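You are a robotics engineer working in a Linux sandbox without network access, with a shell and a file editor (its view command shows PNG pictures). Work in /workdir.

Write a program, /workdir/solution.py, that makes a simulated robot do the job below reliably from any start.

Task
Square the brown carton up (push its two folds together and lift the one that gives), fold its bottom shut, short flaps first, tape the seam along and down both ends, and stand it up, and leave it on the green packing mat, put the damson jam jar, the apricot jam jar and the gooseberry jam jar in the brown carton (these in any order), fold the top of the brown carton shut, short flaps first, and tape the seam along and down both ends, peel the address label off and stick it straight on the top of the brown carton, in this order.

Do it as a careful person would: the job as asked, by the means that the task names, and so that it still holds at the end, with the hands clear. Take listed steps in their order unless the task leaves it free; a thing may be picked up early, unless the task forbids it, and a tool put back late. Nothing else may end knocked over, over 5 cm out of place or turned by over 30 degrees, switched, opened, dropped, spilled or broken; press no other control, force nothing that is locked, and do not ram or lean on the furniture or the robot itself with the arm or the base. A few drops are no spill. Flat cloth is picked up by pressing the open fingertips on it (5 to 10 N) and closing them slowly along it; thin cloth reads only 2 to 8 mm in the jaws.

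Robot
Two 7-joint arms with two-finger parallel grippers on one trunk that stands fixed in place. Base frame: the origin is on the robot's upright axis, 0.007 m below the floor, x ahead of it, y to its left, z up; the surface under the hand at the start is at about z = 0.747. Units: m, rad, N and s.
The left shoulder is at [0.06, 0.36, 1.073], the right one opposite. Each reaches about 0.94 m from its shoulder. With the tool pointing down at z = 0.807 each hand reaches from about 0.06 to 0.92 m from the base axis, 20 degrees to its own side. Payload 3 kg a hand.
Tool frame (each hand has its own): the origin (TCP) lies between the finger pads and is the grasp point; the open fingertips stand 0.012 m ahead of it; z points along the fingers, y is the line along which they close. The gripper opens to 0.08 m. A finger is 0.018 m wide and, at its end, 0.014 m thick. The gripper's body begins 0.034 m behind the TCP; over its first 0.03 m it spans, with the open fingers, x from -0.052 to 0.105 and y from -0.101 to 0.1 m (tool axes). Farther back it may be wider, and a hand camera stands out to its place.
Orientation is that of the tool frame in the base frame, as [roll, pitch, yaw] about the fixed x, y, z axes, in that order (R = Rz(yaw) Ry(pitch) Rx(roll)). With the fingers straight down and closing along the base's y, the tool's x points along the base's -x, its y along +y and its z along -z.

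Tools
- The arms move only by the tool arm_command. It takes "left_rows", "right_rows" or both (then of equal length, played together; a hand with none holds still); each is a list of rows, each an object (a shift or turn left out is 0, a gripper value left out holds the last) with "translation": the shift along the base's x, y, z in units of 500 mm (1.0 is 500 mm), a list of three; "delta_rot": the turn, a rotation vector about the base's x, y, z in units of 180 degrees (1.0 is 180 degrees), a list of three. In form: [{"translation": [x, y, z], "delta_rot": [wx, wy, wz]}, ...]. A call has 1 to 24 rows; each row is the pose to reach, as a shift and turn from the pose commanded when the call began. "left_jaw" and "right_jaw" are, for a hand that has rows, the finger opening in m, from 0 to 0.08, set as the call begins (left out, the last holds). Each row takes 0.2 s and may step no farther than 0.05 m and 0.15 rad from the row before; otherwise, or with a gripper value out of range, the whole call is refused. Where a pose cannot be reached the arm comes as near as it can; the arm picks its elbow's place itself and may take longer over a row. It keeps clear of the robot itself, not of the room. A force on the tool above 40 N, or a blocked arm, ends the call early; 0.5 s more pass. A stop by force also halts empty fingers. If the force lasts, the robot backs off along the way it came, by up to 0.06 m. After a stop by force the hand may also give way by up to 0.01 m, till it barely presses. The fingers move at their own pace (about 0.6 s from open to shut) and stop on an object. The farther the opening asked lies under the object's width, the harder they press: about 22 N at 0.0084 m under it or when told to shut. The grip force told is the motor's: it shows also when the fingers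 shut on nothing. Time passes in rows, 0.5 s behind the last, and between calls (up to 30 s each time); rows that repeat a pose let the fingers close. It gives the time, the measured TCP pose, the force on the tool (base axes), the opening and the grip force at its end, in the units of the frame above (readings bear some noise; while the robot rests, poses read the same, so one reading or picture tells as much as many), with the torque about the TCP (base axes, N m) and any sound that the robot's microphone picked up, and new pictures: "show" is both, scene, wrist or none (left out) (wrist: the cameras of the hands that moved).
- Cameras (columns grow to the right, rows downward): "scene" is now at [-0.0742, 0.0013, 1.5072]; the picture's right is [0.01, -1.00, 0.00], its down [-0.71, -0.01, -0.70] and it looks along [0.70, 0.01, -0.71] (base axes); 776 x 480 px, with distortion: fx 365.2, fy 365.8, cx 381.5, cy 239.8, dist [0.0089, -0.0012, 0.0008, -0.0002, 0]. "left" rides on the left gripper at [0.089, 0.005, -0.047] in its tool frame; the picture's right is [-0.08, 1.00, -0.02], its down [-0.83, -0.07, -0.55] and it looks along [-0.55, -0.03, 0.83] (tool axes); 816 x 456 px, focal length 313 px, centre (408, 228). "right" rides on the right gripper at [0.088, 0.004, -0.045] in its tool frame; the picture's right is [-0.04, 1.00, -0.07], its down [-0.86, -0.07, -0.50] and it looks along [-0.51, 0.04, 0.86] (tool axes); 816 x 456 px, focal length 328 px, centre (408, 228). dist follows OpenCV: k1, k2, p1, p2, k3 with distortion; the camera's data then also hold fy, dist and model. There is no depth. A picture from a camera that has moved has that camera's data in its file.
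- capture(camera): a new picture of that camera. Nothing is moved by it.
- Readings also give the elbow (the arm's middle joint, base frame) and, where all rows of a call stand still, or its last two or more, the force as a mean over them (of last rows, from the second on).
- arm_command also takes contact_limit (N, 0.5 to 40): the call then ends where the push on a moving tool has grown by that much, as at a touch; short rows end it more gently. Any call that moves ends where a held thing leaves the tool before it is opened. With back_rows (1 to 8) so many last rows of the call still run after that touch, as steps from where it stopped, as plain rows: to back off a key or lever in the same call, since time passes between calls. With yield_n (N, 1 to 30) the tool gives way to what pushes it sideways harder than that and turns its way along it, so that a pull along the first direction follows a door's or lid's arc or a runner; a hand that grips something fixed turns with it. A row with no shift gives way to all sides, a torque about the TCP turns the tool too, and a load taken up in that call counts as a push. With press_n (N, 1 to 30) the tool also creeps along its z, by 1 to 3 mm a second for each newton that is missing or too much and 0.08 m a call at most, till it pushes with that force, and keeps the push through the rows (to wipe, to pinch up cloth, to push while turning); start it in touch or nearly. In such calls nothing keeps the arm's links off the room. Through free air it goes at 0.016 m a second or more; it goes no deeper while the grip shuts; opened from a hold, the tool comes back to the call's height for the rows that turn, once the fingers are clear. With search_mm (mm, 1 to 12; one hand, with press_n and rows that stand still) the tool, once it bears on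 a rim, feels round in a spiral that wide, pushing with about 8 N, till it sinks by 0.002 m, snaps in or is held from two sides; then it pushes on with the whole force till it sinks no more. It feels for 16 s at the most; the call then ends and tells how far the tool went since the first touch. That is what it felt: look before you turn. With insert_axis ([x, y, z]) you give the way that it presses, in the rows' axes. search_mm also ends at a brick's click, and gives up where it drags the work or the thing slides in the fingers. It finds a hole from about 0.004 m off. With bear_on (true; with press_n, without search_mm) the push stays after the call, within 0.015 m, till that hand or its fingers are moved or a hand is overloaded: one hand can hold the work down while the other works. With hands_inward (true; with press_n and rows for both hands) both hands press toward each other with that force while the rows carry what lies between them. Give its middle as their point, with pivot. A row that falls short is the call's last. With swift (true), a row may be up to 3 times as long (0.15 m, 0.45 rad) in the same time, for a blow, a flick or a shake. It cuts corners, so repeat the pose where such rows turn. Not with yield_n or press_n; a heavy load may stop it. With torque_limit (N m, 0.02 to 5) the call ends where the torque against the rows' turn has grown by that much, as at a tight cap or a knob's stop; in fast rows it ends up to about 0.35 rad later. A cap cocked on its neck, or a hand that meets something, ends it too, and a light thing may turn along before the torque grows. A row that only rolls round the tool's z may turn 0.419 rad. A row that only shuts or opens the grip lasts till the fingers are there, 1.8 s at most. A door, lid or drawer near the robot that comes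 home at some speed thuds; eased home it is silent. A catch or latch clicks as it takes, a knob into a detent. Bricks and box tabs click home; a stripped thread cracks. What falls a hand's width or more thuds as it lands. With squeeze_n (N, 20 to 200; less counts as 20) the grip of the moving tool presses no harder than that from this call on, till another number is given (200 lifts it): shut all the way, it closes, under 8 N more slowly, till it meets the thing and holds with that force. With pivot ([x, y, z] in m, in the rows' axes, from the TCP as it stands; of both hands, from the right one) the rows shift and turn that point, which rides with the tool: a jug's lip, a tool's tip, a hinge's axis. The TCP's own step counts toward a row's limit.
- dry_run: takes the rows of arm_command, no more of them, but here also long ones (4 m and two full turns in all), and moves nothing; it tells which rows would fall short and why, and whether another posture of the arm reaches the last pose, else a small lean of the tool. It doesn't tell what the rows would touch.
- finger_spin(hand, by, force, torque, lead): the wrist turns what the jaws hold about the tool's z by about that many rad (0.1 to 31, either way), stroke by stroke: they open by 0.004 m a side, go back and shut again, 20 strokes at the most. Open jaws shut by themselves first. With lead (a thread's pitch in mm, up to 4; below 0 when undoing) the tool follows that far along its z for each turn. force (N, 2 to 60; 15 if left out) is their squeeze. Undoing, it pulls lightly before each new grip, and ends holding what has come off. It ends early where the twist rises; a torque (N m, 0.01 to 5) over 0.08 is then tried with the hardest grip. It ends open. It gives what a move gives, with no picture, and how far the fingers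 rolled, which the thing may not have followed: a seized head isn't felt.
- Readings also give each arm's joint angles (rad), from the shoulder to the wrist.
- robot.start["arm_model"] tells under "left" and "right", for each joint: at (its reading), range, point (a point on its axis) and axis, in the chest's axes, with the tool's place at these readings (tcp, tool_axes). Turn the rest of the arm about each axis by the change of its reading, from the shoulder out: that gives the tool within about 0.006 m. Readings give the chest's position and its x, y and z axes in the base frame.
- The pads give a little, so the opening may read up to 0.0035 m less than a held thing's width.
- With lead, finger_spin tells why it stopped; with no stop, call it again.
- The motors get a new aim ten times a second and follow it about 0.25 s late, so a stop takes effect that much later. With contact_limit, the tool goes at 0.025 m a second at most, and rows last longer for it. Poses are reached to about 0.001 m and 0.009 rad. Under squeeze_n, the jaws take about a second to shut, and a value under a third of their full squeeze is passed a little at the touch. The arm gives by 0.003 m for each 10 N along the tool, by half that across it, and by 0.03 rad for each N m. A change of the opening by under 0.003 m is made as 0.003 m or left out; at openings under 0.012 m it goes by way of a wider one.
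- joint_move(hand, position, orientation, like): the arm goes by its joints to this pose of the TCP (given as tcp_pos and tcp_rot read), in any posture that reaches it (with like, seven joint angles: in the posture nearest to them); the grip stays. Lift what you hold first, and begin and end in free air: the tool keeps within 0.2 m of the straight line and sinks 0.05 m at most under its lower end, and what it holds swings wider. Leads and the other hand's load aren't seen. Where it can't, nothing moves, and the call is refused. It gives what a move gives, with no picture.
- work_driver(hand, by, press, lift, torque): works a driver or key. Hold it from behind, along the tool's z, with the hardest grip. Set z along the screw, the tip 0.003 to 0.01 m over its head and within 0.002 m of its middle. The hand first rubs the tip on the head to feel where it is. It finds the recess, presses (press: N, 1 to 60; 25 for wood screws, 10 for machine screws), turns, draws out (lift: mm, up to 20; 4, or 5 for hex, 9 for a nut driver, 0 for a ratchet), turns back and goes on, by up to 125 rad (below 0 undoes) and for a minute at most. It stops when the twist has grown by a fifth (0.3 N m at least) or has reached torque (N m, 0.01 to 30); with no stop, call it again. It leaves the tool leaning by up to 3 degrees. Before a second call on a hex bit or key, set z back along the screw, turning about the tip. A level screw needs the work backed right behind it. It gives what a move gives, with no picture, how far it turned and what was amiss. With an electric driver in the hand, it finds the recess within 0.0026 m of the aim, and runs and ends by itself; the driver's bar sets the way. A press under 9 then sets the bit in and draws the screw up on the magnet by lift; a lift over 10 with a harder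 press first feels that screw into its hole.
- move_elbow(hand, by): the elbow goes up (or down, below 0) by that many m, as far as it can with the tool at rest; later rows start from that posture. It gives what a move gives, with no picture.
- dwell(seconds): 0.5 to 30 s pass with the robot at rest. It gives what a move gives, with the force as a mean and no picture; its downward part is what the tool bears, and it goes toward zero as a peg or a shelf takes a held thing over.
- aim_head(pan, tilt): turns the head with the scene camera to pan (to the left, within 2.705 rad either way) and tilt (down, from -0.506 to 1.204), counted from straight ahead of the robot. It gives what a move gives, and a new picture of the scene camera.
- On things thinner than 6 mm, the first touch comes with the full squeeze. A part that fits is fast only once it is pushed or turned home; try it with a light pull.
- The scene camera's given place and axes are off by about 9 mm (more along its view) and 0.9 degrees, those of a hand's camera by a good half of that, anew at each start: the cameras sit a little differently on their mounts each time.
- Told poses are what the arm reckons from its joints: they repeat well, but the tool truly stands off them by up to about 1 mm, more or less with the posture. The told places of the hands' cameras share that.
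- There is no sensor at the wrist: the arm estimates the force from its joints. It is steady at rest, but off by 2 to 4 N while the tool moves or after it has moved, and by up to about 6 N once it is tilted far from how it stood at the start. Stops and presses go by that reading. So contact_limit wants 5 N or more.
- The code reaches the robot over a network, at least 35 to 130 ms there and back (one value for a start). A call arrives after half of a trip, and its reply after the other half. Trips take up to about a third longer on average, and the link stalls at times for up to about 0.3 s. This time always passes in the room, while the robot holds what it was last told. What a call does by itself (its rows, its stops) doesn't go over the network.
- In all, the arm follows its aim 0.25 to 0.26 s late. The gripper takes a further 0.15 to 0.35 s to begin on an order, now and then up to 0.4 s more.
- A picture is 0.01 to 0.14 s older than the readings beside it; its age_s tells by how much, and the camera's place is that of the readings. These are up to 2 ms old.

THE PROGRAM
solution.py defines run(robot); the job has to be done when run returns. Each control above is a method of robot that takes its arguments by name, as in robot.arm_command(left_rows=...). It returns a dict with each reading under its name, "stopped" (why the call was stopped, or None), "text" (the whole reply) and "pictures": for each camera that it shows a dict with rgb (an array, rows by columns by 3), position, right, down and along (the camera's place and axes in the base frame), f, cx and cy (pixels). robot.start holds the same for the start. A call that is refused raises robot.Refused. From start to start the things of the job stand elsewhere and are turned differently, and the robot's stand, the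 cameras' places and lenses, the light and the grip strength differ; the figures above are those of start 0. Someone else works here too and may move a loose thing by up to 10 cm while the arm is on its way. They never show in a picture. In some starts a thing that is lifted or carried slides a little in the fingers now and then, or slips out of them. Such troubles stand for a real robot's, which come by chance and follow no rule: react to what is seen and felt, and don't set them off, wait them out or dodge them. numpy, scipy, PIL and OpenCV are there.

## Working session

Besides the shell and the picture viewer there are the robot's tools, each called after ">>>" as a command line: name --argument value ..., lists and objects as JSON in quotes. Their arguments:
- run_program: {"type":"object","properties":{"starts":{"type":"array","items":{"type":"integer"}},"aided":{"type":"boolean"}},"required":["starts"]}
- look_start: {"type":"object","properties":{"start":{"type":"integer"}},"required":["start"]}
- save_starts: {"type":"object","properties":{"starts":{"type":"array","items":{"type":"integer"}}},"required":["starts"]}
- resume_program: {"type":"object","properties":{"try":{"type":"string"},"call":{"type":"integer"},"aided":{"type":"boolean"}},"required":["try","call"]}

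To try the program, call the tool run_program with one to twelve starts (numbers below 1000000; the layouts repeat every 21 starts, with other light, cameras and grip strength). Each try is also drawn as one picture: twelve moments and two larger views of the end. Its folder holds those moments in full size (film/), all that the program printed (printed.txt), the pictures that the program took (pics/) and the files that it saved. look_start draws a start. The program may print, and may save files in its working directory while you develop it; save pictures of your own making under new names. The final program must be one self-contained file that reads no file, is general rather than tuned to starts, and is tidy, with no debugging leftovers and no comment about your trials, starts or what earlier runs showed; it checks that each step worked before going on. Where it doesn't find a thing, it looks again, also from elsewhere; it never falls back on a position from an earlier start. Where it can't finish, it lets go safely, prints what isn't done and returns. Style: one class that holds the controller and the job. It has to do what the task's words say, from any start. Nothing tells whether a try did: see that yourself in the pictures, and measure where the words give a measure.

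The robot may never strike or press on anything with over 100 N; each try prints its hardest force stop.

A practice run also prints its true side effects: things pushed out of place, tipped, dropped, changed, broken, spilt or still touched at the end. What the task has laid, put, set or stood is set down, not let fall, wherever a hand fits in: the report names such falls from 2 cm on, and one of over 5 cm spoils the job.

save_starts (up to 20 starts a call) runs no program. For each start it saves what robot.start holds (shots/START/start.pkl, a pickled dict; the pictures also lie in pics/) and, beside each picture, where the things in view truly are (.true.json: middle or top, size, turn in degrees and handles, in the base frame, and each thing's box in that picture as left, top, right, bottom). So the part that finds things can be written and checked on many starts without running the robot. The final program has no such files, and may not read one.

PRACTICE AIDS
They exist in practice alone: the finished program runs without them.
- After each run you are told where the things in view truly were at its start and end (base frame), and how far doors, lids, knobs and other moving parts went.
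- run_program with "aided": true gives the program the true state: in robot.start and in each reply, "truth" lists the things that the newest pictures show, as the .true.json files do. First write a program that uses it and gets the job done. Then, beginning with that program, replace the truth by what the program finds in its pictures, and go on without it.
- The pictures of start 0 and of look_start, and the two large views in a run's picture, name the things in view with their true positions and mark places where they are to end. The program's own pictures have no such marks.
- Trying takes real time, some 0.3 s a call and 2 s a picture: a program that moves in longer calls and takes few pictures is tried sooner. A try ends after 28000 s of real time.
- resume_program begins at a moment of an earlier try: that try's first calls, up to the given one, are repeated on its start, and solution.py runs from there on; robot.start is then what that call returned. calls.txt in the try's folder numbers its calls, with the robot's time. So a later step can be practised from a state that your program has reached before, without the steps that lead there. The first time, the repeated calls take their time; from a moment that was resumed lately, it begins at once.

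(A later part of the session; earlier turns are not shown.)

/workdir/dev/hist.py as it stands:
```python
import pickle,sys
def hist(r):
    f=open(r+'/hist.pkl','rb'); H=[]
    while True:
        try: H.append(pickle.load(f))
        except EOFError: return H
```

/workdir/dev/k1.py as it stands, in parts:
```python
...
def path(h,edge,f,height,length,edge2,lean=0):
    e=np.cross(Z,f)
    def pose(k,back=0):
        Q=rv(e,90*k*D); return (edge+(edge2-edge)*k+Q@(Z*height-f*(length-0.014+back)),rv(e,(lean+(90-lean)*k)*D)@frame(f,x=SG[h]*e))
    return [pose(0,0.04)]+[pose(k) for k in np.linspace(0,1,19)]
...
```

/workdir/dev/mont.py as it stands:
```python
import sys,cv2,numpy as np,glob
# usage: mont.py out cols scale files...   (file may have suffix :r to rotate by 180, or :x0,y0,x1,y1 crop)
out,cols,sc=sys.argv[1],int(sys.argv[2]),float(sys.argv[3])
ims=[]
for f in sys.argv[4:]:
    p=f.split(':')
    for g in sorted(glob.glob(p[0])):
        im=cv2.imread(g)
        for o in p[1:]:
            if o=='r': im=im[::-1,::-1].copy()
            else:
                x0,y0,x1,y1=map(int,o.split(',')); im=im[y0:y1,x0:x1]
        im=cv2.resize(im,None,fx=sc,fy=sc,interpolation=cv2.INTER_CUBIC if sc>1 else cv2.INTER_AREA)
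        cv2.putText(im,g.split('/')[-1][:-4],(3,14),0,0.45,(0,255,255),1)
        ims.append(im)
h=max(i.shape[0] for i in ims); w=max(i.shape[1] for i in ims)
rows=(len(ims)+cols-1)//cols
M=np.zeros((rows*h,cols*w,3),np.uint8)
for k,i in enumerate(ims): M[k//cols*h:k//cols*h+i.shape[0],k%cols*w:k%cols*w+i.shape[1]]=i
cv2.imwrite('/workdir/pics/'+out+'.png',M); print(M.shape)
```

>>> run_program --starts '[0,8,20]' --aided true

```text
start 0: the program ran to its end; ended at 203 s after 162 calls; force stops 0; side effects: none; picture: runs/049_start0/film.png
truly, at the start (base frame, m): brown carton middle [0.743, -0.018, 0.749], turned -99.0 degrees; green packing mat top [0.713, -0.044, 0.747], turned -95.0 degrees; damson jam jar middle [0.518, -0.104, 0.779], turned 65.0 degrees; brown carton inside top [0.701, -0.011, 0.82], turned -99.0 degrees; apricot jam jar middle [0.553, -0.331, 0.779], turned 151.0 degrees; gooseberry jam jar middle [0.771, -0.297, 0.779], turned -94.0 degrees; address label middle [0.778, 0.288, 0.822], turned -85.0 degrees; brown carton right bottom flap middle [0.636, -0.173, 0.751], turned to -0.0 degrees (shut 90.0, open 0.0); brown carton back bottom flap middle [0.637, -0.142, 0.757], turned to 0.0 degrees (shut 90.0, open 0.0); brown carton right wall middle [0.715, -0.186, 0.751], turned to 2.0 degrees (shut 90.0, open 0.0); brown carton back wall middle [0.72, -0.156, 0.757], turned to 178.0 degrees (shut 90.0, open 0.0); brown carton left bottom flap middle [0.669, 0.025, 0.755], turned to 0.0 degrees (shut 90.0, open 0.0); label feeder middle [0.818, 0.292, 0.784], turned -85.0 degrees; brown carton front bottom flap middle [0.66, -0.004, 0.749], turned to 0.0 degrees (shut 90.0, open 0.0); brown carton left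 wall middle [0.748, 0.012, 0.755], turned to 2.0 degrees (shut 90.0, open 0.0); brown carton back top flap middle [0.803, -0.17, 0.757], turned to 0.0 degrees (shut 90.0, open 0.0)
truly, at the end (base frame, m): brown carton middle [0.743, -0.018, 0.749], turned -99.0 degrees; green packing mat top [0.713, -0.044, 0.747], turned -95.0 degrees; damson jam jar middle [0.518, -0.104, 0.779], turned 65.0 degrees; brown carton inside top [0.701, -0.011, 0.82], turned -99.0 degrees; apricot jam jar middle [0.553, -0.331, 0.779], turned 151.0 degrees; gooseberry jam jar middle [0.771, -0.297, 0.779], turned -94.0 degrees; address label middle [0.778, 0.288, 0.822], turned -85.0 degrees; brown carton right bottom flap middle [0.636, -0.173, 0.751], turned to -0.0 degrees (shut 90.0, open 0.0); brown carton back bottom flap middle [0.637, -0.142, 0.757], turned to 0.0 degrees (shut 90.0, open 0.0); brown carton right wall middle [0.715, -0.186, 0.751], turned to 2.0 degrees (shut 90.0, open 0.0); brown carton back wall middle [0.72, -0.156, 0.757], turned to 178.0 degrees (shut 90.0, open 0.0); label feeder middle [0.818, 0.292, 0.784], turned -85.0 degrees; brown carton right top flap middle [0.794, -0.199, 0.751], turned to -0.0 degrees (shut 90.0, open 0.0); brown carton back top flap middle [0.803, -0.17, 0.757], turned to 0.0 degrees (shut 90.0, open 0.0); brown carton left bottom flap middle [0.669, 0.025, 0.755], turned to 0.0 degrees (shut 90.0, open 0.0); brown carton front bottom flap middle [0.66, -0.004, 0.749], turned to 0.0 degrees (shut 90.0, open 0.0)
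truly, parts that move: brown carton right bottom flap turns from 90 (shut) to 0 (open) degrees: -0 at the start, -0 to -0 on the way, -0 at the end; brown carton back bottom flap turns from 90 (shut) to 0 (open) degrees: 0 at the start, 0 to 0 on the way, 0 at the end; brown carton right wall turns from 90 (shut) to 0 (open) degrees: 2 at the start, 2 to 2 on the way, 2 at the end; brown carton back wall turns from 90 (shut) to 0 (open) degrees: 178 at the start, 178 to 178 on the way, 178 at the end; brown carton left bottom flap turns from 90 (shut) to 0 (open) degrees: 0 at the start, 0 to 0 on the way, 0 at the end; brown carton front bottom flap turns from 90 (shut) to 0 (open) degrees: 0 at the start, 0 to 0 on the way, 0 at the end; brown carton left wall turns from 90 (shut) to 0 (open) degrees: 2 at the start, 2 to 2 on the way, 2 at the end; brown carton back top flap turns from 90 (shut) to 0 (open) degrees: 0 at the start, 0 to 0 on the way, 0 at the end
Not done (the apricot jar cannot be pinned down): make room, square the carton up, fold its bottom shut, tape its bottom, stand it on the mat, put the jars in, fold its top shut, tape its top, stick the label on

start 8: the program ran to its end; ended at 525 s after 356 calls; force stops 0; side effects: none; picture: runs/049_start8/film.png
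truly, at the start (base frame, m): green packing mat top [0.702, -0.071, 0.73], turned -95.0 degrees; damson jam jar middle [0.834, -0.315, 0.762], turned 130.0 degrees; brown carton inside top [0.665, 0.051, 0.804], turned -114.0 degrees; apricot jam jar middle [0.629, -0.287, 0.762], turned 12.0 degrees; gooseberry jam jar middle [0.745, -0.276, 0.762], turned -61.0 degrees; address label middle [0.75, 0.24, 0.805], turned -65.0 degrees; brown carton left bottom flap middle [0.643, 0.094, 0.738], turned to 0.0 degrees (shut 90.0, open 0.0); label feeder middle [0.786, 0.256, 0.768], turned -65.0 degrees; brown carton front bottom flap middle [0.627, 0.068, 0.732], turned to 0.0 degrees (shut 90.0, open 0.0); brown carton left wall middle [0.716, 0.061, 0.738], turned to 2.0 degrees (shut 90.0, open 0.0); brown carton left top flap middle [0.789, 0.029, 0.738], turned to 0.0 degrees (shut 90.0, open 0.0); brown carton front top flap middle [0.781, 0.0, 0.732], turned to 0.0 degrees (shut 90.0, open 0.0); brown carton back bottom flap middle [0.571, -0.06, 0.741], turned to 0.0 degrees (shut 90.0, open 0.0); brown carton back wall middle [0.647, -0.094, 0.741], turned to 178.0 degrees (shut 90.0, open 0.0); brown carton right bottom flap middle [0.562, -0.09, 0.734], turned to -0.0 degrees (shut 90.0, open 0.0); brown carton right wall middle [0.635, -0.122, 0.734], turned to 2.0 degrees (shut 90.0, open 0.0)
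truly, at the end (base frame, m): brown carton middle [0.673, 0.01, 0.849], turned -178.0 degrees; damson jam jar middle [0.712, -0.645, 0.762], turned 132.0 degrees; brown carton inside top [0.675, -0.061, 0.891], turned -178.0 degrees; apricot jam jar middle [0.661, -0.648, 0.762], turned 14.0 degrees; gooseberry jam jar middle [0.747, -0.696, 0.762], turned -61.0 degrees; address label middle [0.75, 0.24, 0.805], turned -65.0 degrees; brown carton front bottom flap middle [0.674, -0.018, 0.919], turned to 53.2 degrees (shut 90.0, open 0.0); brown carton back bottom flap middle [0.671, -0.105, 0.919], turned to 53.2 degrees (shut 90.0, open 0.0); brown carton back wall middle [0.672, -0.133, 0.849], turned to 92.3 degrees (shut 90.0, open 0.0); brown carton right bottom flap middle [0.606, -0.065, 0.891], turned to 94.3 degrees (shut 90.0, open 0.0); brown carton left bottom flap middle [0.739, -0.058, 0.892], turned to 92.9 degrees (shut 90.0, open 0.0); brown carton right wall middle [0.571, -0.065, 0.849], turned to 87.7 degrees (shut 90.0, open 0.0); label feeder middle [0.786, 0.256, 0.768], turned -65.0 degrees; brown carton left wall middle [0.774, -0.059, 0.849], turned to 87.7 degrees (shut 90.0, open 0.0); brown carton front top flap middle [0.673, 0.01, 0.765], turned to 0.3 degrees (shut 90.0, open 0.0); brown carton back top flap middle [0.672, -0.133, 0.765], turned to 1.0 degrees (shut 90.0, open 0.0)
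truly, parts that move: brown carton left bottom flap turns from 90 (shut) to 0 (open) degrees: 0 at the start, 0 to 153.1 on the way, 92.9 at the end; brown carton front bottom flap turns from 90 (shut) to 0 (open) degrees: 0 at the start, 0 to 90.5 on the way, 53.2 at the end; brown carton left wall turns from 90 (shut) to 0 (open) degrees: 2 at the start, 2 to 135 on the way, 87.7 at the end; brown carton left top flap turns from 90 (shut) to 0 (open) degrees: 0 at the start, 0 to 0 on the way, 0 at the end; brown carton front top flap turns from 90 (shut) to 0 (open) degrees: 0 at the start, 0 to 1.7 on the way, 0.3 at the end; brown carton back bottom flap turns from 90 (shut) to 0 (open) degrees: 0 at the start, -0.3 to 90.5 on the way, 53.2 at the end; brown carton back wall turns from 90 (shut) to 0 (open) degrees: 178 at the start, 45 to 178 on the way, 92.3 at the end; brown carton right bottom flap turns from 90 (shut) to 0 (open) degrees: -0 at the start, -0 to 155.3 on the way, 94.3 at the end
Not done (the carton will not turn): fold its bottom shut, tape its bottom, stand it on the mat, put the jars in, fold its top shut, tape its top, stick the label on

start 20: the program ran to its end; ended at 219 s after 172 calls; force stops 0; side effects: none; picture: runs/049_start20/film.png
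truly, at the start (base frame, m): brown carton middle [0.687, 0.124, 0.747], turned -71.0 degrees; green packing mat top [0.731, 0.043, 0.746], turned -94.0 degrees; damson jam jar middle [0.584, -0.192, 0.776], turned -86.0 degrees; brown carton inside top [0.647, 0.111, 0.819], turned -71.0 degrees; apricot jam jar middle [0.726, -0.194, 0.776], turned 155.0 degrees; gooseberry jam jar middle [0.811, -0.208, 0.776], turned -66.0 degrees; address label middle [0.729, 0.313, 0.821], turned -81.0 degrees; brown carton left bottom flap middle [0.601, 0.127, 0.754], turned to 0.0 degrees (shut 90.0, open 0.0); brown carton front bottom flap middle [0.607, 0.097, 0.747], turned to 0.0 degrees (shut 90.0, open 0.0); red tape gun middle [0.701, -0.342, 0.775], turned -32.0 degrees; brown carton back bottom flap middle [0.652, -0.035, 0.756], turned to 0.0 degrees (shut 90.0, open 0.0); brown carton left wall middle [0.677, 0.153, 0.754], turned to 2.0 degrees (shut 90.0, open 0.0); brown carton back wall middle [0.732, -0.008, 0.756], turned to 178.0 degrees (shut 90.0, open 0.0); brown carton left top flap middle [0.753, 0.178, 0.754], turned to 0.0 degrees (shut 90.0, open 0.0); brown carton front top flap middle [0.766, 0.151, 0.747], turned to 0.0 degrees (shut 90.0, open 0.0); label feeder middle [0.768, 0.319, 0.783], turned -81.0 degrees
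truly, at the end (base frame, m): brown carton middle [0.626, 0.065, 0.747], turned -87.0 degrees; green packing mat top [0.731, 0.043, 0.746], turned -94.0 degrees; damson jam jar middle [0.558, -0.566, 0.776], turned -86.0 degrees; brown carton inside top [0.584, 0.062, 0.819], turned -87.0 degrees; apricot jam jar middle [0.639, -0.571, 0.776], turned 155.0 degrees; gooseberry jam jar middle [0.719, -0.577, 0.776], turned -66.0 degrees; address label middle [0.729, 0.313, 0.821], turned -81.0 degrees
truly, parts that move: brown carton left bottom flap turns from 90 (shut) to 0 (open) degrees: 0 at the start, 0 to 0 on the way, 0 at the end; brown carton front bottom flap turns from 90 (shut) to 0 (open) degrees: 0 at the start, 0 to 0 on the way, 0 at the end; brown carton back bottom flap turns from 90 (shut) to 0 (open) degrees: 0 at the start, 0 to 0 on the way, 0 at the end; brown carton left wall turns from 90 (shut) to 0 (open) degrees: 2 at the start, 2 to 2 on the way, 2 at the end; brown carton back wall turns from 90 (shut) to 0 (open) degrees: 178 at the start, 178 to 178 on the way, 178 at the end; brown carton left top flap turns from 90 (shut) to 0 (open) degrees: 0 at the start, 0 to 0 on the way, 0 at the end; brown carton front top flap turns from 90 (shut) to 0 (open) degrees: 0 at the start, 0 to 0 on the way, 0 at the end; brown carton right bottom flap turns from 90 (shut) to 0 (open) degrees: -0 at the start, -0 to -0 on the way, -0 at the end
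Not done (the carton is not to be made out): make room, square the carton up, fold its bottom shut, tape its bottom, stand it on the mat, put the jars in, fold its top shut, tape its top, stick the label on
```

```bash
cd /workdir; head -60 runs/049_start0/log.txt | cut -c1-230; echo; grep -E "==|TRUE|!!|####|felt|homed" runs/049_start20/log.txt | cut -c1-200
```

```text
0 #### STEP 0 make room
1 t2 swing<tour:242 L[0.5  0.42 1.1 ] F[0 0 1] w0.0800 
2 t4 swing<tour:242 R[ 0.5   -0.421  1.1  ] F[1 1 1] w0.0800 
3 t5 wait<look:194 L[0.5   0.419 1.1  ] F[0 2 1] w0.0800 R[ 0.5  -0.42  1.1 ] F[1 1 1] w0.0800 
7 t9 tour<seek:555 L[0.56  0.19  1.031] F[0 1 1] w0.0800 R[ 0.56  -0.191  1.03 ] F[-1 -1  0] w0.0800 
8 t10 wait<look:194 L[0.56  0.19  1.031] F[0 1 1] w0.0800 R[ 0.56  -0.191  1.03 ] F[-1 -1  0] w0.0800 
11 t16 tour<seek:555 L[0.68 0.24 1.03] F[0 0 1] w0.0800 R[ 0.68 -0.24  1.03] F[ 0 -1  0] w0.0800 
12 t17 wait<look:194 L[0.68 0.24 1.03] F[0 0 1] w0.0800 R[ 0.68 -0.24  1.03] F[ 0 -1  0] w0.0800 
15 t20 tour<seek:555 L[0.64 0.24 1.08] F[ 0  0 -1] w0.0800 R[ 0.64 -0.24  1.08] F[-1  0 -1] w0.0800 
16 t21 wait<look:194 L[0.64  0.24  1.079] F[-1  0 -1] w0.0800 R[ 0.64 -0.24  1.08] F[-1  0 -1] w0.0800 
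18 == survey lying [ 0.743 -0.018  0.747] yaw -9.5 ang 2.0 [0. 0. 0. 0. 0. 0. 0. 0.] match 0.88
   TRUE err [ 0.4 -0.2 -0.6] rpy [ 0.1  0.  -9.3] ang 2.0 [ 0.  0.  0. -0. nan nan  0. -0.]
    mat [ 0.713 -0.044  0.747] -4.8 0.59
    gun [ 0.865 -0.44   0.747] -12.7 0.77
    label [0.779 0.289 0.821] 5.0 0.86
    bay [ 0.67  -0.004  0.747] 0.0 0.00
    bench [ 0.668 -0.061  0.747] 0.0 0.00
    jars [array([ 0.518, -0.104,  0.809]), array([ 0.552, -0.33 ,  0.801]), array([ 0.77 , -0.298,  0.809])] spots [array([ 0.511, -0.649,  0.747]), array([ 0.59 , -0.656,  0.747]), array([ 0.67 , -0.662,  0.747])]
19 t28 swing<hover:242 R[ 0.552 -0.329  0.966] F[ 1 -1  0] w0.0800 cpu 4
20 t30 hover<home_in:690 R[ 0.551 -0.33   0.856] F[1 0 1] w0.0620 
21 t31 wait<look:194 L[0.64  0.24  1.081] F[-1  0  1] w0.0800 R[ 0.552 -0.329  0.856] F[1 0 1] w0.0620 
24 t32 home_in<home_in:575 R[ 0.551 -0.329  0.916] F[ 0 -2  0] w0.0620 
25 t33 grip<let_go:186 L[0.64  0.24  1.081] F[0 0 1] w0.0800 
26 t35 let_go<home_in:262 L[0.64  0.245 1.1  ] F[0 0 0] w0.0800 
27 t36 grip<let_go:186 R[ 0.551 -0.329  0.916] F[ 0 -1  0] w0.0760 
28 t38 let_go<home_in:262 R[ 0.551 -0.329  1.027] F[ 1 -1  1] w0.0760 
29 t41 swing<tour:242 L[0.5  0.42 1.1 ] F[0 0 0] w0.0800 
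30 t43 swing<tour:242 R[ 0.5  -0.42  1.1 ] F[0 0 0] w0.0760 
31 t44 wait<look:194 L[0.5  0.42 1.1 ] F[1 0 1] w0.0800 R[ 0.5  -0.42  1.1 ] F[0 0 0] w0.0760 
35 t47 tour<seek:555 L[0.56  0.191 1.03 ] F[0 0 0] w0.0800 R[ 0.56 -0.19  1.03] F[2 0 0] w0.0800 
36 t49 wait<look:194 L[0.56  0.191 1.03 ] F[0 0 0] w0.0800 R[ 0.56 -0.19  1.03] F[2 1 0] w0.0800 
39 t54 tour<seek:555 L[0.68 0.24 1.03] F[1 0 0] w0.0800 R[ 0.68 -0.24  1.03] F[0 0 0] w0.0800 
40 t55 wait<look:194 L[0.68 0.24 1.03] F[1 0 0] w0.0800 R[ 0.68 -0.24  1.03] F[0 0 0] w0.0800 
43 t58 tour<seek:555 L[0.64  0.24  1.081] F[1 0 1] w0.0800 R[ 0.64  -0.24   1.079] F[1 2 0] w0.0800 
44 t59 wait<look:194 L[0.639 0.24  1.081] F[1 0 1] w0.0800 R[ 0.64  -0.24   1.079] F[1 1 0] w0.0800 
47 t63 swing<hover:242 R[ 0.552 -0.33   0.966] F[0 0 0] w0.0800 
48 t64 hover<home_in:690 R[ 0.552 -0.33   0.856] F[-1 -1  2] w0.0620 
49 t65 wait<look:194 L[0.639 0.24  1.081] F[1 0 0] w0.0800 R[ 0.552 -0.33   0.855] F[-1 -2  2] w0.0620 
52 t67 home_in<home_in:575 R[ 0.551 -0.329  0.915] F[ 2  1 -1] w0.0620 
53 t68 grip<let_go:186 L[0.639 0.24  1.081] F[0 0 1] w0.0800 
54 t69 let_go<home_in:262 L[0.639 0.245 1.1  ] F[0 0 2] w0.0800 
55 t70 grip<let_go:186 R[ 0.551 -0.329  0.915] F[2 1 0] w0.0760 
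56 t73 let_go<home_in:262 R[ 0.552 -0.33   1.026] F[1 2 0] w0.0760 
57 t76 swing<tour:242 L[0.5  0.42 1.1 ] F[1 0 0] w0.0800 
58 t77 swing<tour:242 R[ 0.5  -0.42  1.1 ] F[ 1 -1  2] w0.0760 
59 t78 wait<look:194 L[0.5  0.42 1.1 ] F[ 1 -1  1] w0.0800 R[ 0.5  -0.42  1.1 ] F[0 0 2] w0.0760 
63 t82 tour<seek:555 L[0.56  0.191 1.03 ] F[ 0 -1  0] w0.0800 R[ 0.56  -0.191  1.03 ] F[0 0 0] w0.0800 
64 t83 wait<look:194 L[0.56  0.191 1.03 ] F[ 0 -1  0] w0.0800 R[ 0.56  -0.191  1.03 ] F[0 0 0] w0.0800 
67 t89 tour<seek:555 L[0.68  0.24  1.031] F[0 0 1] w0.0800 R[ 0.68 -0.24  1.03] F[0 0 0] w0.0800 
68 t90 wait<look:194 L[0.68  0.24  1.031] F[0 0 1] w0.0800 R[ 0.68 -0.24  1.03] F[0 0 0] w0.0800 
71 t93 tour<seek:555 L[0.64  0.241 1.08 ] F[0 0 0] w0.0800 R[ 0.64 -0.24  1.08] F[ 0  1 -1] w0.0800 
72 t94 wait<look:194 L[0.64  0.241 1.08 ] F[1 0 1] w0.0800 R[ 0.639 -0.24   1.08 ] F[ 0  0 -1] w0.0800 
75 t98 swing<hover:242 R[ 0.551 -0.33   0.965] F[ 1  0 -1] w0.0800 
76 t99 hover<home_in:690 R[ 0.552 -0.33   0.856] F[ 1  1 -1] w0.0620 
77 t100 wait<look:194 L[0.64  0.241 1.08 ] F[0 0 0] w0.0800 R[ 0.551 -0.33   0.856] F[1 0 0] w0.0620 
80 t102 home_in<home_in:575 R[ 0.551 -0.33   0.915] F[ 0  2 -1] w0.0620 
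81 t103 grip<let_go:186 L[0.64  0.241 1.08 ] F[0 0 0] w0.0800 
82 t105 let_go<home_in:262 L[0.64  0.245 1.1  ] F[0 1 0] w0.0800 
83 t106 grip<let_go:186 R[ 0.552 -0.33   0.915] F[ 0  2 -1] w0.0760 
84 t109 let_go<home_in:262 R[ 0.551 -0.33   1.027] F[2 1 1] w0.0760 

0 #### STEP 0 make room
18 == survey lying [0.688 0.124 0.747] yaw 18.7 ang 2.0 [0. 0. 0. 0. 0. 0. 0. 0.] match 0.88
   TRUE err [ 1.  -0.4  1. ] rpy [ 0.1  0.1 18.7] ang 2.0 [ 0.  0.  0. -0.  0.  0. nan nan]
   homed damson jar [ 0.578 -0.193  0.807] 0.0 0.48 [([0.584, -0.192, 0.776], -86.0)]
   homed apricot jar [ 0.719 -0.193  0.809] 0.0 0.30 [([0.726, -0.194, 0.776], 155.0)]
   homed gooseberry jar [ 0.804 -0.208  0.809] 0.0 0.41 [([0.811, -0.208, 0.776], -66.0)]
133 == inspect lying [0.687 0.124 0.747] yaw 18.6 ang 2.0 [0. 0. 0. 1. 0. 0. 0. 0.] match 0.83
   TRUE err [ 0.8 -0.4  0.8] rpy [ 0.2  0.3 18.7] ang 2.0 [nan  0.  0. -0.  0.  0. nan nan]
#### FAILED y: f()
172 #### END t219 cpu 18
```

```bash
cd /workdir && grep -E "==|TRUE|!|####|felt|homed" runs/049_start8/log.txt | cut -c1-220
```

```text
0 #### STEP 0 make room
18 == survey lying [0.704 0.033 0.733] yaw -23.9 ang 2.0 [0. 0. 0. 0. 0. 0. 0. 0.] match 0.89
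   TRUE err [ 0.  -0.1  3. ] rpy [  0.   -0.  -23.9] ang 2.0 [ 0.  0.  0. -0. nan  0.  0. -0.]
   homed apricot jar [ 0.62  -0.288  0.796] 0.0 0.40 [([0.629, -0.287, 0.762], 12.0)]
   homed gooseberry jar [ 0.737 -0.277  0.795] 0.0 0.50 [([0.745, -0.276, 0.762], -61.0)]
   homed damson jar [ 0.835 -0.315  0.795] 0.0 0.68 [([0.834, -0.315, 0.762], 130.0)]
52 t75 lift_jar<park_jar:696 R[ 0.835 -0.315  0.822] F[-1 -1 -1] w0.0324 ! stopped in row 5 (right hand): the held thing left the tool; the commanded pose is now the measured one 
52 !! SNAG stopped in row 5 (right hand): the held thing left the tool; the commanded pose is now the measured one
   homed damson jar [ 0.834 -0.316  0.795] 0.0 0.67 [([0.833, -0.316, 0.762], 130.0)]
77 == inspect lying [0.704 0.033 0.733] yaw -23.9 ang 1.9 [0. 0. 0. 0. 0. 0. 0. 0.] match 0.88
   TRUE err [ 0.1 -0.3  3. ] rpy [  0.1  -0.1 -23.9] ang 2.0 [ 0.  0. nan nan nan  0.  0. -0.]
99 == inspect lying [0.66  0.004 0.733] yaw -7.0 ang 1.8 [1. 0. 1. 1. 0. 0. 0. 1.] match 0.80
   TRUE err [ 0.6 -0.3  3. ] rpy [-0.   0.1 -6.8] ang 2.0 [ 0.  0.  0. nan nan  0.  0. -0.]
123 == inspect lying [ 0.655 -0.008  0.733] yaw -3.0 ang 1.7 [ 1.  0.  1.  1. -0. -0.  1.  1.] match 0.81
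   TRUE err [ 0.3 -0.5  3. ] rpy [ 0. -0. -3.] ang 2.0 [ 0.  0.  0. -0. nan  0.  0. -0.]
123 #### STEP 1 square the carton up
   felt {'right': np.float64(0.7305), 'left': np.float64(0.7311)} true [0.702, -0.071, 0.73]
162 == inspect lying [ 0.649 -0.057  0.731] yaw -2.6 ang 75.3 [ 0. -0.  1.  1. -0.  0.  1.  0.] match 0.86
   TRUE err [ 0.5 -0.3  0.9] rpy [-0.   0.1 -2.6] ang 75.3 [nan  0.  0. -0. nan  0.  0. -0.]
182 == inspect lying [0.654 0.044 0.731] yaw -2.8 ang 89.3 [ 1.  0.  1.  1. -0.  1.  1.  0.] match 0.77
   TRUE err [ 0.3 -0.4  0.5] rpy [-0.  -0.  -2.7] ang 89.2 [nan  0.  0. -0. nan  0.  0. -0.]
182 #### STEP 2 fold its bottom shut
199 == inspect inverted [ 0.664 -0.048  0.85 ] yaw 90.1 ang 78.9 [ 0.  0.  1.  1.  0. -0.  1.  0.] match 0.74
   TRUE err [ 0.3 -0.4  0.7] rpy [-0.  -0.  89.9] ang 79.3 [ 0.  0. -0. -0.  1.  0. nan -0.]
217 == inspect inverted [ 0.663 -0.049  0.85 ] yaw 89.6 ang 88.8 [-69.  90.   1.   9.   1.  -0.   1.   0.] match 0.66
   TRUE err [ 0.1 -0.6  0.7] rpy [-0.   0.  89.5] ang 89.2 [ 0. 93. -0. 91. nan  0. nan -0.]
235 == inspect inverted [ 0.662 -0.05   0.85 ] yaw 89.9 ang 88.5 [-66.  90.   0.   9.   1.  -0.   2.   0.] match 0.66
   TRUE err [ 0.5 -0.9  0.7] rpy [ 0.1  0.  89.8] ang 89.0 [ 0. 93. -0. 94. nan  0. nan -0.]
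253 == inspect inverted [ 0.662 -0.049  0.85 ] yaw 90.2 ang 88.5 [-63.  90.   0.   8.   1.  -0.   2.   0.] match 0.67
   TRUE err [ 0.2 -0.8  0.7] rpy [ 0.  0. 90.] ang 88.9 [ 0. 93. -0. 94. nan  0. nan -0.]
269 == inspect inverted [ 0.673 -0.061  0.85 ] yaw 1.7 ang 88.5 [-63.  90.   0.   9.   1.   0.   1.   1.] match 0.58
   TRUE err [ 0.4 -0.5  0.8] rpy [0.  0.  1.9] ang 88.3 [ 0. 93. -0. 94.  1. nan  0. nan]
285 == inspect inverted [ 0.673 -0.061  0.85 ] yaw 1.5 ang 88.5 [ 53.  33.   3. -96.   1.   0.   1.   1.] match 0.58
   TRUE err [-0.3  0.1  0.8] rpy [0.  0.  1.7] ang 88.1 [53. 93. 53. 94.  0. nan  1. nan]
301 == inspect inverted [ 0.672 -0.061  0.85 ] yaw 1.5 ang 88.1 [ 53.  26.   1. -92.   1.   1.   1.   1.] match 0.56
   TRUE err [-0.   0.2  0.8] rpy [0.  0.  1.7] ang 87.7 [53. 93. 53. 94.  0. nan  1. nan]
307 !! SNAG the fingers missed
318 == inspect inverted [ 0.673 -0.061  0.85 ] yaw 1.5 ang 88.0 [ 53.  27.   1. -91.   1.   1.   1.   1.] match 0.57
   TRUE err [0.  0.1 0.8] rpy [0.  0.  1.7] ang 87.7 [53. 93. 53. 94.  0. nan  1. nan]
324 !! SNAG the fingers missed
335 == inspect inverted [ 0.673 -0.062  0.85 ] yaw 1.5 ang 88.0 [ 53.  27.   1. -91.   1.   1.   1.   1.] match 0.57
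   TRUE err [ 0.  -0.   0.8] rpy [0.  0.  1.7] ang 87.7 [53. 93. 53. 94.  0. nan  1. nan]
341 !! SNAG the fingers missed
352 == inspect inverted [ 0.672 -0.061  0.85 ] yaw 1.5 ang 88.0 [ 53.  27.   1. -91.   1.   1.   1.   1.] match 0.56
   TRUE err [-0.   0.2  0.8] rpy [0.  0.  1.7] ang 87.7 [53. 93. 53. 94.  0. nan  1. nan]
#### FAILED Traceback (most recent call last):
356 #### END t526 cpu 26
```

```bash
cd /workdir && python3 dev/mont.py m 2 0.9 runs/049_start0/pics/022_right.png runs/049_start8/pics/022_right.png runs/049_start20/pics/022_right.png runs/049_start0/pics/023_scene.png; sed -n '/^133/,$p' runs/049_start20/log.txt | cut -c1-200 | head -50
```

```text
133 == inspect lying [0.687 0.124 0.747] yaw 18.6 ang 2.0 [0. 0. 0. 1. 0. 0. 0. 0.] match 0.83
   TRUE err [ 0.8 -0.4  0.8] rpy [ 0.2  0.3 18.7] ang 2.0 [nan  0.  0. -0.  0.  0. nan nan]
134 t172 swing<drag:242 R[0.707 0.067 0.907] F[-1 -1  2] w0.0799 
135 t174 drag<act:728 R[0.707 0.067 0.847] F[0 0 3] w0.0799 
136 t175 wait<look:194 L[0.69  0.298 1.087] F[-2 -1  1] w0.0799 R[0.706 0.067 0.847] F[0 0 3] w0.0799 
139 t177 drag<act:730 R[0.706 0.067 0.776] F[ 0 -1  3] w0.0799 
140 t178 touch<drag:200 R[0.706 0.067 0.775] F[ 0 -1  3] w0.0799 
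141 t178 touch<drag:200 R[0.706 0.067 0.773] F[ 0 -1  3] w0.0799 
142 t179 touch<drag:200 R[0.706 0.067 0.771] F[ 0 -2  3] w0.0799 
143 t180 touch<drag:200 R[0.706 0.067 0.771] F[ 0 -2  4] w0.0799 
144 t181 touch<drag:200 R[0.707 0.067 0.771] F[-2 -3  8] w0.0799 
145 t182 touch<drag:200 R[0.707 0.067 0.771] F[-2 -3 10] w0.0799 
146 t186 drag<act:737 R[0.631 0.004 0.771] F[2 3 9] w0.0799 
147 t188 drag<act:739 R[0.63  0.002 0.967] F[ 2 -1  1] w0.0799 
148 t190 swing<stand_by:242 L[0.615 0.233 1.087] F[ 2 -1  0] w0.0799 
149 t194 swing<stand_by:242 R[ 0.615 -0.247  1.087] F[0 0 2] w0.0799 
150 t194 inspect<inspect:589 L[0.615 0.233 1.087] F[1 0 0] w0.0799 R[ 0.615 -0.247  1.087] F[1 0 3] w0.0799 
151 t195 wait<look:194 L[0.615 0.233 1.087] F[1 0 0] w0.0799 R[ 0.615 -0.247  1.087] F[1 0 3] w0.0799 
155 t201 swing<stand_by:242 L[0.566 0.232 1.137] F[ 0  0 -1] w0.0799 
156 t205 swing<stand_by:242 R[ 0.565 -0.247  1.137] F[ 3 -1  2] w0.0799 
157 t206 inspect<inspect:589 L[0.566 0.232 1.137] F[ 0  0 -1] w0.0799 R[ 0.565 -0.247  1.137] F[ 3 -1  2] w0.0799 
158 t207 wait<look:194 L[0.566 0.232 1.137] F[ 0  0 -1] w0.0799 R[ 0.565 -0.247  1.136] F[ 3 -1  2] w0.0799 
162 t210 swing<stand_by:242 L[0.515 0.233 1.187] F[1 0 1] w0.0799 
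163 t211 swing<stand_by:242 R[ 0.515 -0.247  1.187] F[ 1 -1  1] w0.0799 
164 t212 inspect<inspect:589 L[0.516 0.233 1.187] F[1 2 1] w0.0799 R[ 0.516 -0.247  1.187] F[1 0 1] w0.0799 
165 t213 wait<look:194 L[0.516 0.233 1.187] F[1 2 1] w0.0799 R[ 0.516 -0.247  1.187] F[1 0 1] w0.0799 
#### FAILED y: f()
         ~^^
  File "solution.py", line 716, in make_room
    self.achieve(self.drag, lambda: self.is_at(self.bay, 0.008, 4), tries=6)
    ~~~~~~~~~~~~^^^^^^^^^^^^^^^^^^^^^^^^^^^^^^^^^^^^^^^^^^^^^^^^^^^^^^^^^^^^
  File "solution.py", line 623, in achieve
    self.inspect(**expected)
    ~~~~~~~~~~~~^^^^^^^^^^^^
  File "solution.py", line 1282, in inspect
    Packer.inspect(s,*a,**k); s.show('inspect'); s.save()
    ~~~~~~~~~~~~~~^^^^^^^^^^
  File "solution.py", line 600, in inspect
    raise RuntimeError('the carton is not to be made out')
RuntimeError: the carton is not to be made out

169 t216 grip<let_go:186 L[0.516 0.233 1.187] F[1 2 1] w0.0799 
170 t217 let_go:262 L[0.515 0.238 1.206] F[ 1 -1 -1] w0.0799 
171 t218 grip<let_go:186 R[ 0.516 -0.247  1.187] F[ 1 -1  1] w0.0799 
172 t219 let_go:262 R[ 0.515 -0.252  1.206] F[0 0 2] w0.0799 
172 #### END t219 cpu 18Traceback (most recent call last):
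  File "/workdir/dev/mont.py", line 16, in <module>
    h=max(i.shape[0] for i in ims); w=max(i.shape[1] for i in ims)
ValueError: max() iterable argument is empty
```

View /workdir/pics/m.png

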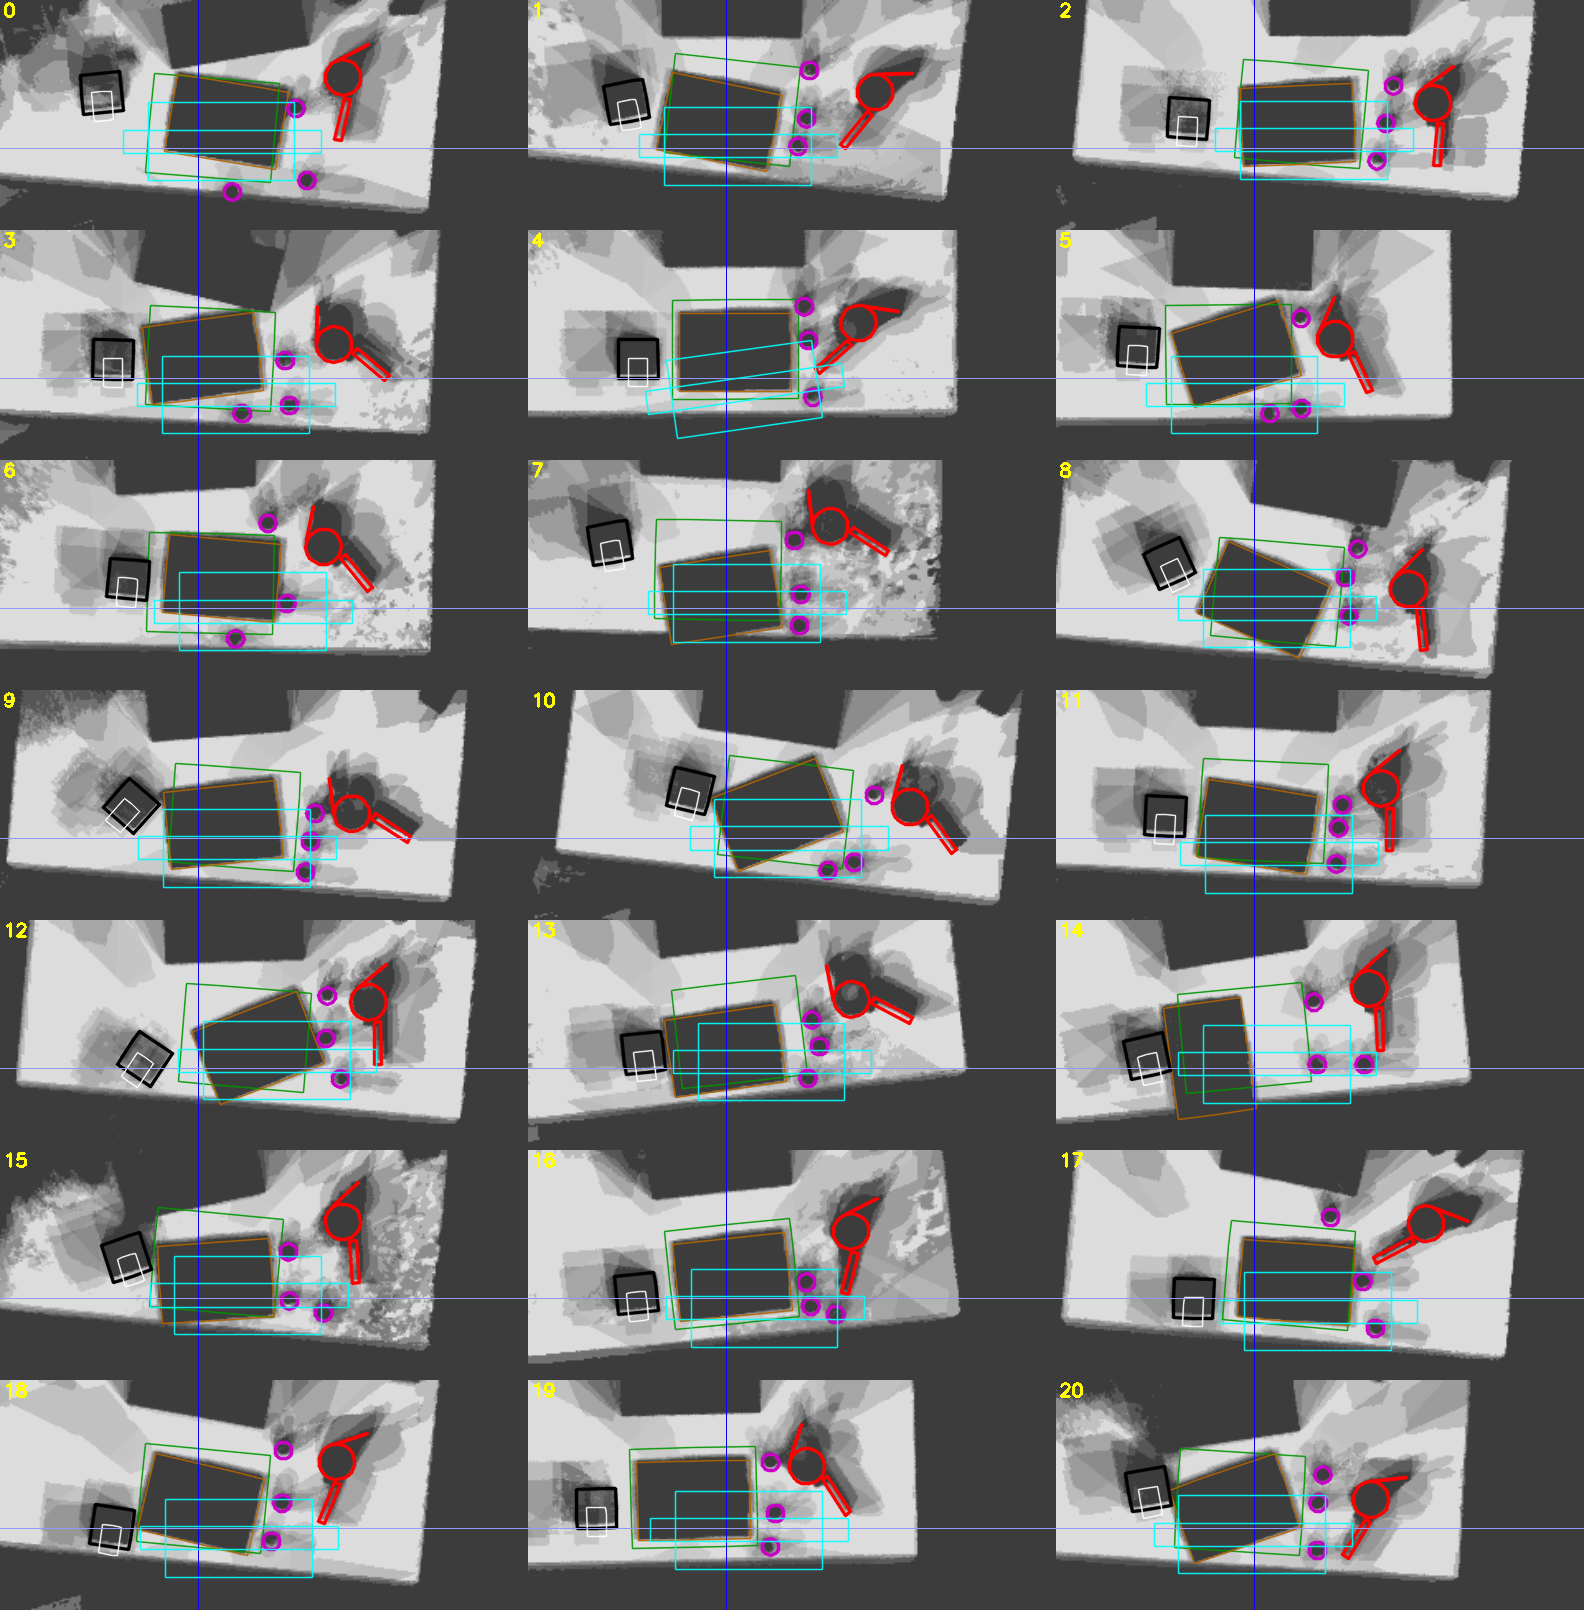

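```bash
cd /workdir && ls runs/049_start8/pics/*.png | xargs -n1 basename | tr '\n' ' '; echo; ls runs/049_start20/pics/*.png | xargs -n1 basename | tr '\n' ' '; python3 - <<'EOF'
import sys; sys.path.insert(0,'dev')
from hist import hist
for r in('8','20'):
    H=hist('runs/049_start'+r); print(); print([(o['n'],o['who'].split(':')[0].split('<')[1][:5]) for o in H if o['call']=='capture'][:200:3], sum(o['call']=='capture' for o in H))
EOF
```

```text
000_left.png 000_right.png 000_scene.png 004_scene.png 005_left.png 006_right.png 009_left.png 010_right.png 014_left.png 015_right.png 018_left.png 020_right.png 025_right.png 026_scene.png 041_right.png 042_scene.png 057_right.png 058_scene.png 071_right.png 072_scene.png 090_scene.png 091_left.png 092_right.png 096_scene.png 097_right.png 114_scene.png 115_left.png 116_right.png 120_scene.png 121_right.png 140_scene.png 141_left.png 142_right.png 145_scene.png 146_left.png 147_right.png 183_scene.png 184_left.png 185_right.png 188_scene.png 189_left.png 190_right.png 205_scene.png 206_left.png 207_right.png 211_scene.png 212_right.png 223_scene.png 224_left.png 225_right.png 230_scene.png 231_left.png 232_right.png 242_scene.png 243_left.png 244_right.png 249_scene.png 250_left.png 251_right.png 261_scene.png 262_left.png 263_right.png 268_scene.png 269_left.png 270_right.png 280_scene.png 281_left.png 282_right.png 285_scene.png 286_right.png 296_scene.png 297_left.png 298_right.png 301_scene.png 302_left.png 303_right.png 313_scene.png 314_left.png 315_right.png 318_scene.png 319_left.png 320_right.png 330_scene.png 331_left.png 332_right.png 335_scene.png 336_right.png 347_scene.png 348_left.png 349_right.png 352_scene.png 353_right.png 364_scene.png 365_left.png 366_right.png 369_scene.png 370_right.png 381_scene.png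 382_left.png 383_right.png 
000_left.png 000_right.png 000_scene.png 004_scene.png 005_left.png 006_right.png 009_left.png 010_right.png 014_left.png 015_right.png 019_left.png 020_right.png 025_right.png 026_scene.png 041_right.png 042_scene.png 047_right.png 048_scene.png 059_scene.png 060_left.png 061_right.png 064_left.png 065_right.png 069_left.png 070_right.png 074_left.png 075_right.png 080_right.png 081_scene.png 092_scene.png 093_left.png 094_right.png 097_left.png 098_right.png 102_left.png 103_right.png 106_left.png 107_right.png 112_right.png 113_scene.png 118_right.png 119_scene.png 133_right.png 134_scene.png 150_scene.png 151_left.png 152_right.png 156_scene.png 157_right.png 172_scene.png 173_left.png 174_right.png 180_scene.png 181_left.png 182_right.png 187_scene.png 188_left.png 189_right.png 
[(4, 'tour'), (9, 'tour'), (14, 'tour'), (22, 'home_'), (36, 'home_'), (60, 'home_'), (76, 'inspe'), (82, 'check'), (99, 'inspe'), (121, 'inspe'), (126, 'check'), (160, 'inspe'), (165, 'check'), (180, 'inspe'), (186, 'check'), (198, 'inspe'), (205, 'check'), (216, 'inspe'), (223, 'check'), (234, 'inspe'), (241, 'check'), (252, 'inspe'), (257, 'check'), (269, 'inspe'), (274, 'check'), (285, 'inspe'), (290, 'check'), (301, 'inspe'), (316, 'inspe'), (321, 'check'), (334, 'inspe'), (339, 'check'), (352, 'inspe')] 97

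[(4, 'tour'), (9, 'tour'), (14, 'tour'), (22, 'home_'), (36, 'home_'), (51, 'tour'), (56, 'tour'), (61, 'tour'), (69, 'home_'), (80, 'tour'), (85, 'tour'), (92, 'tour'), (98, 'home_'), (116, 'home_'), (132, 'inspe'), (138, 'check'), (154, 'inspe'), (161, 'inspe'), (168, 'inspe')] 55
```

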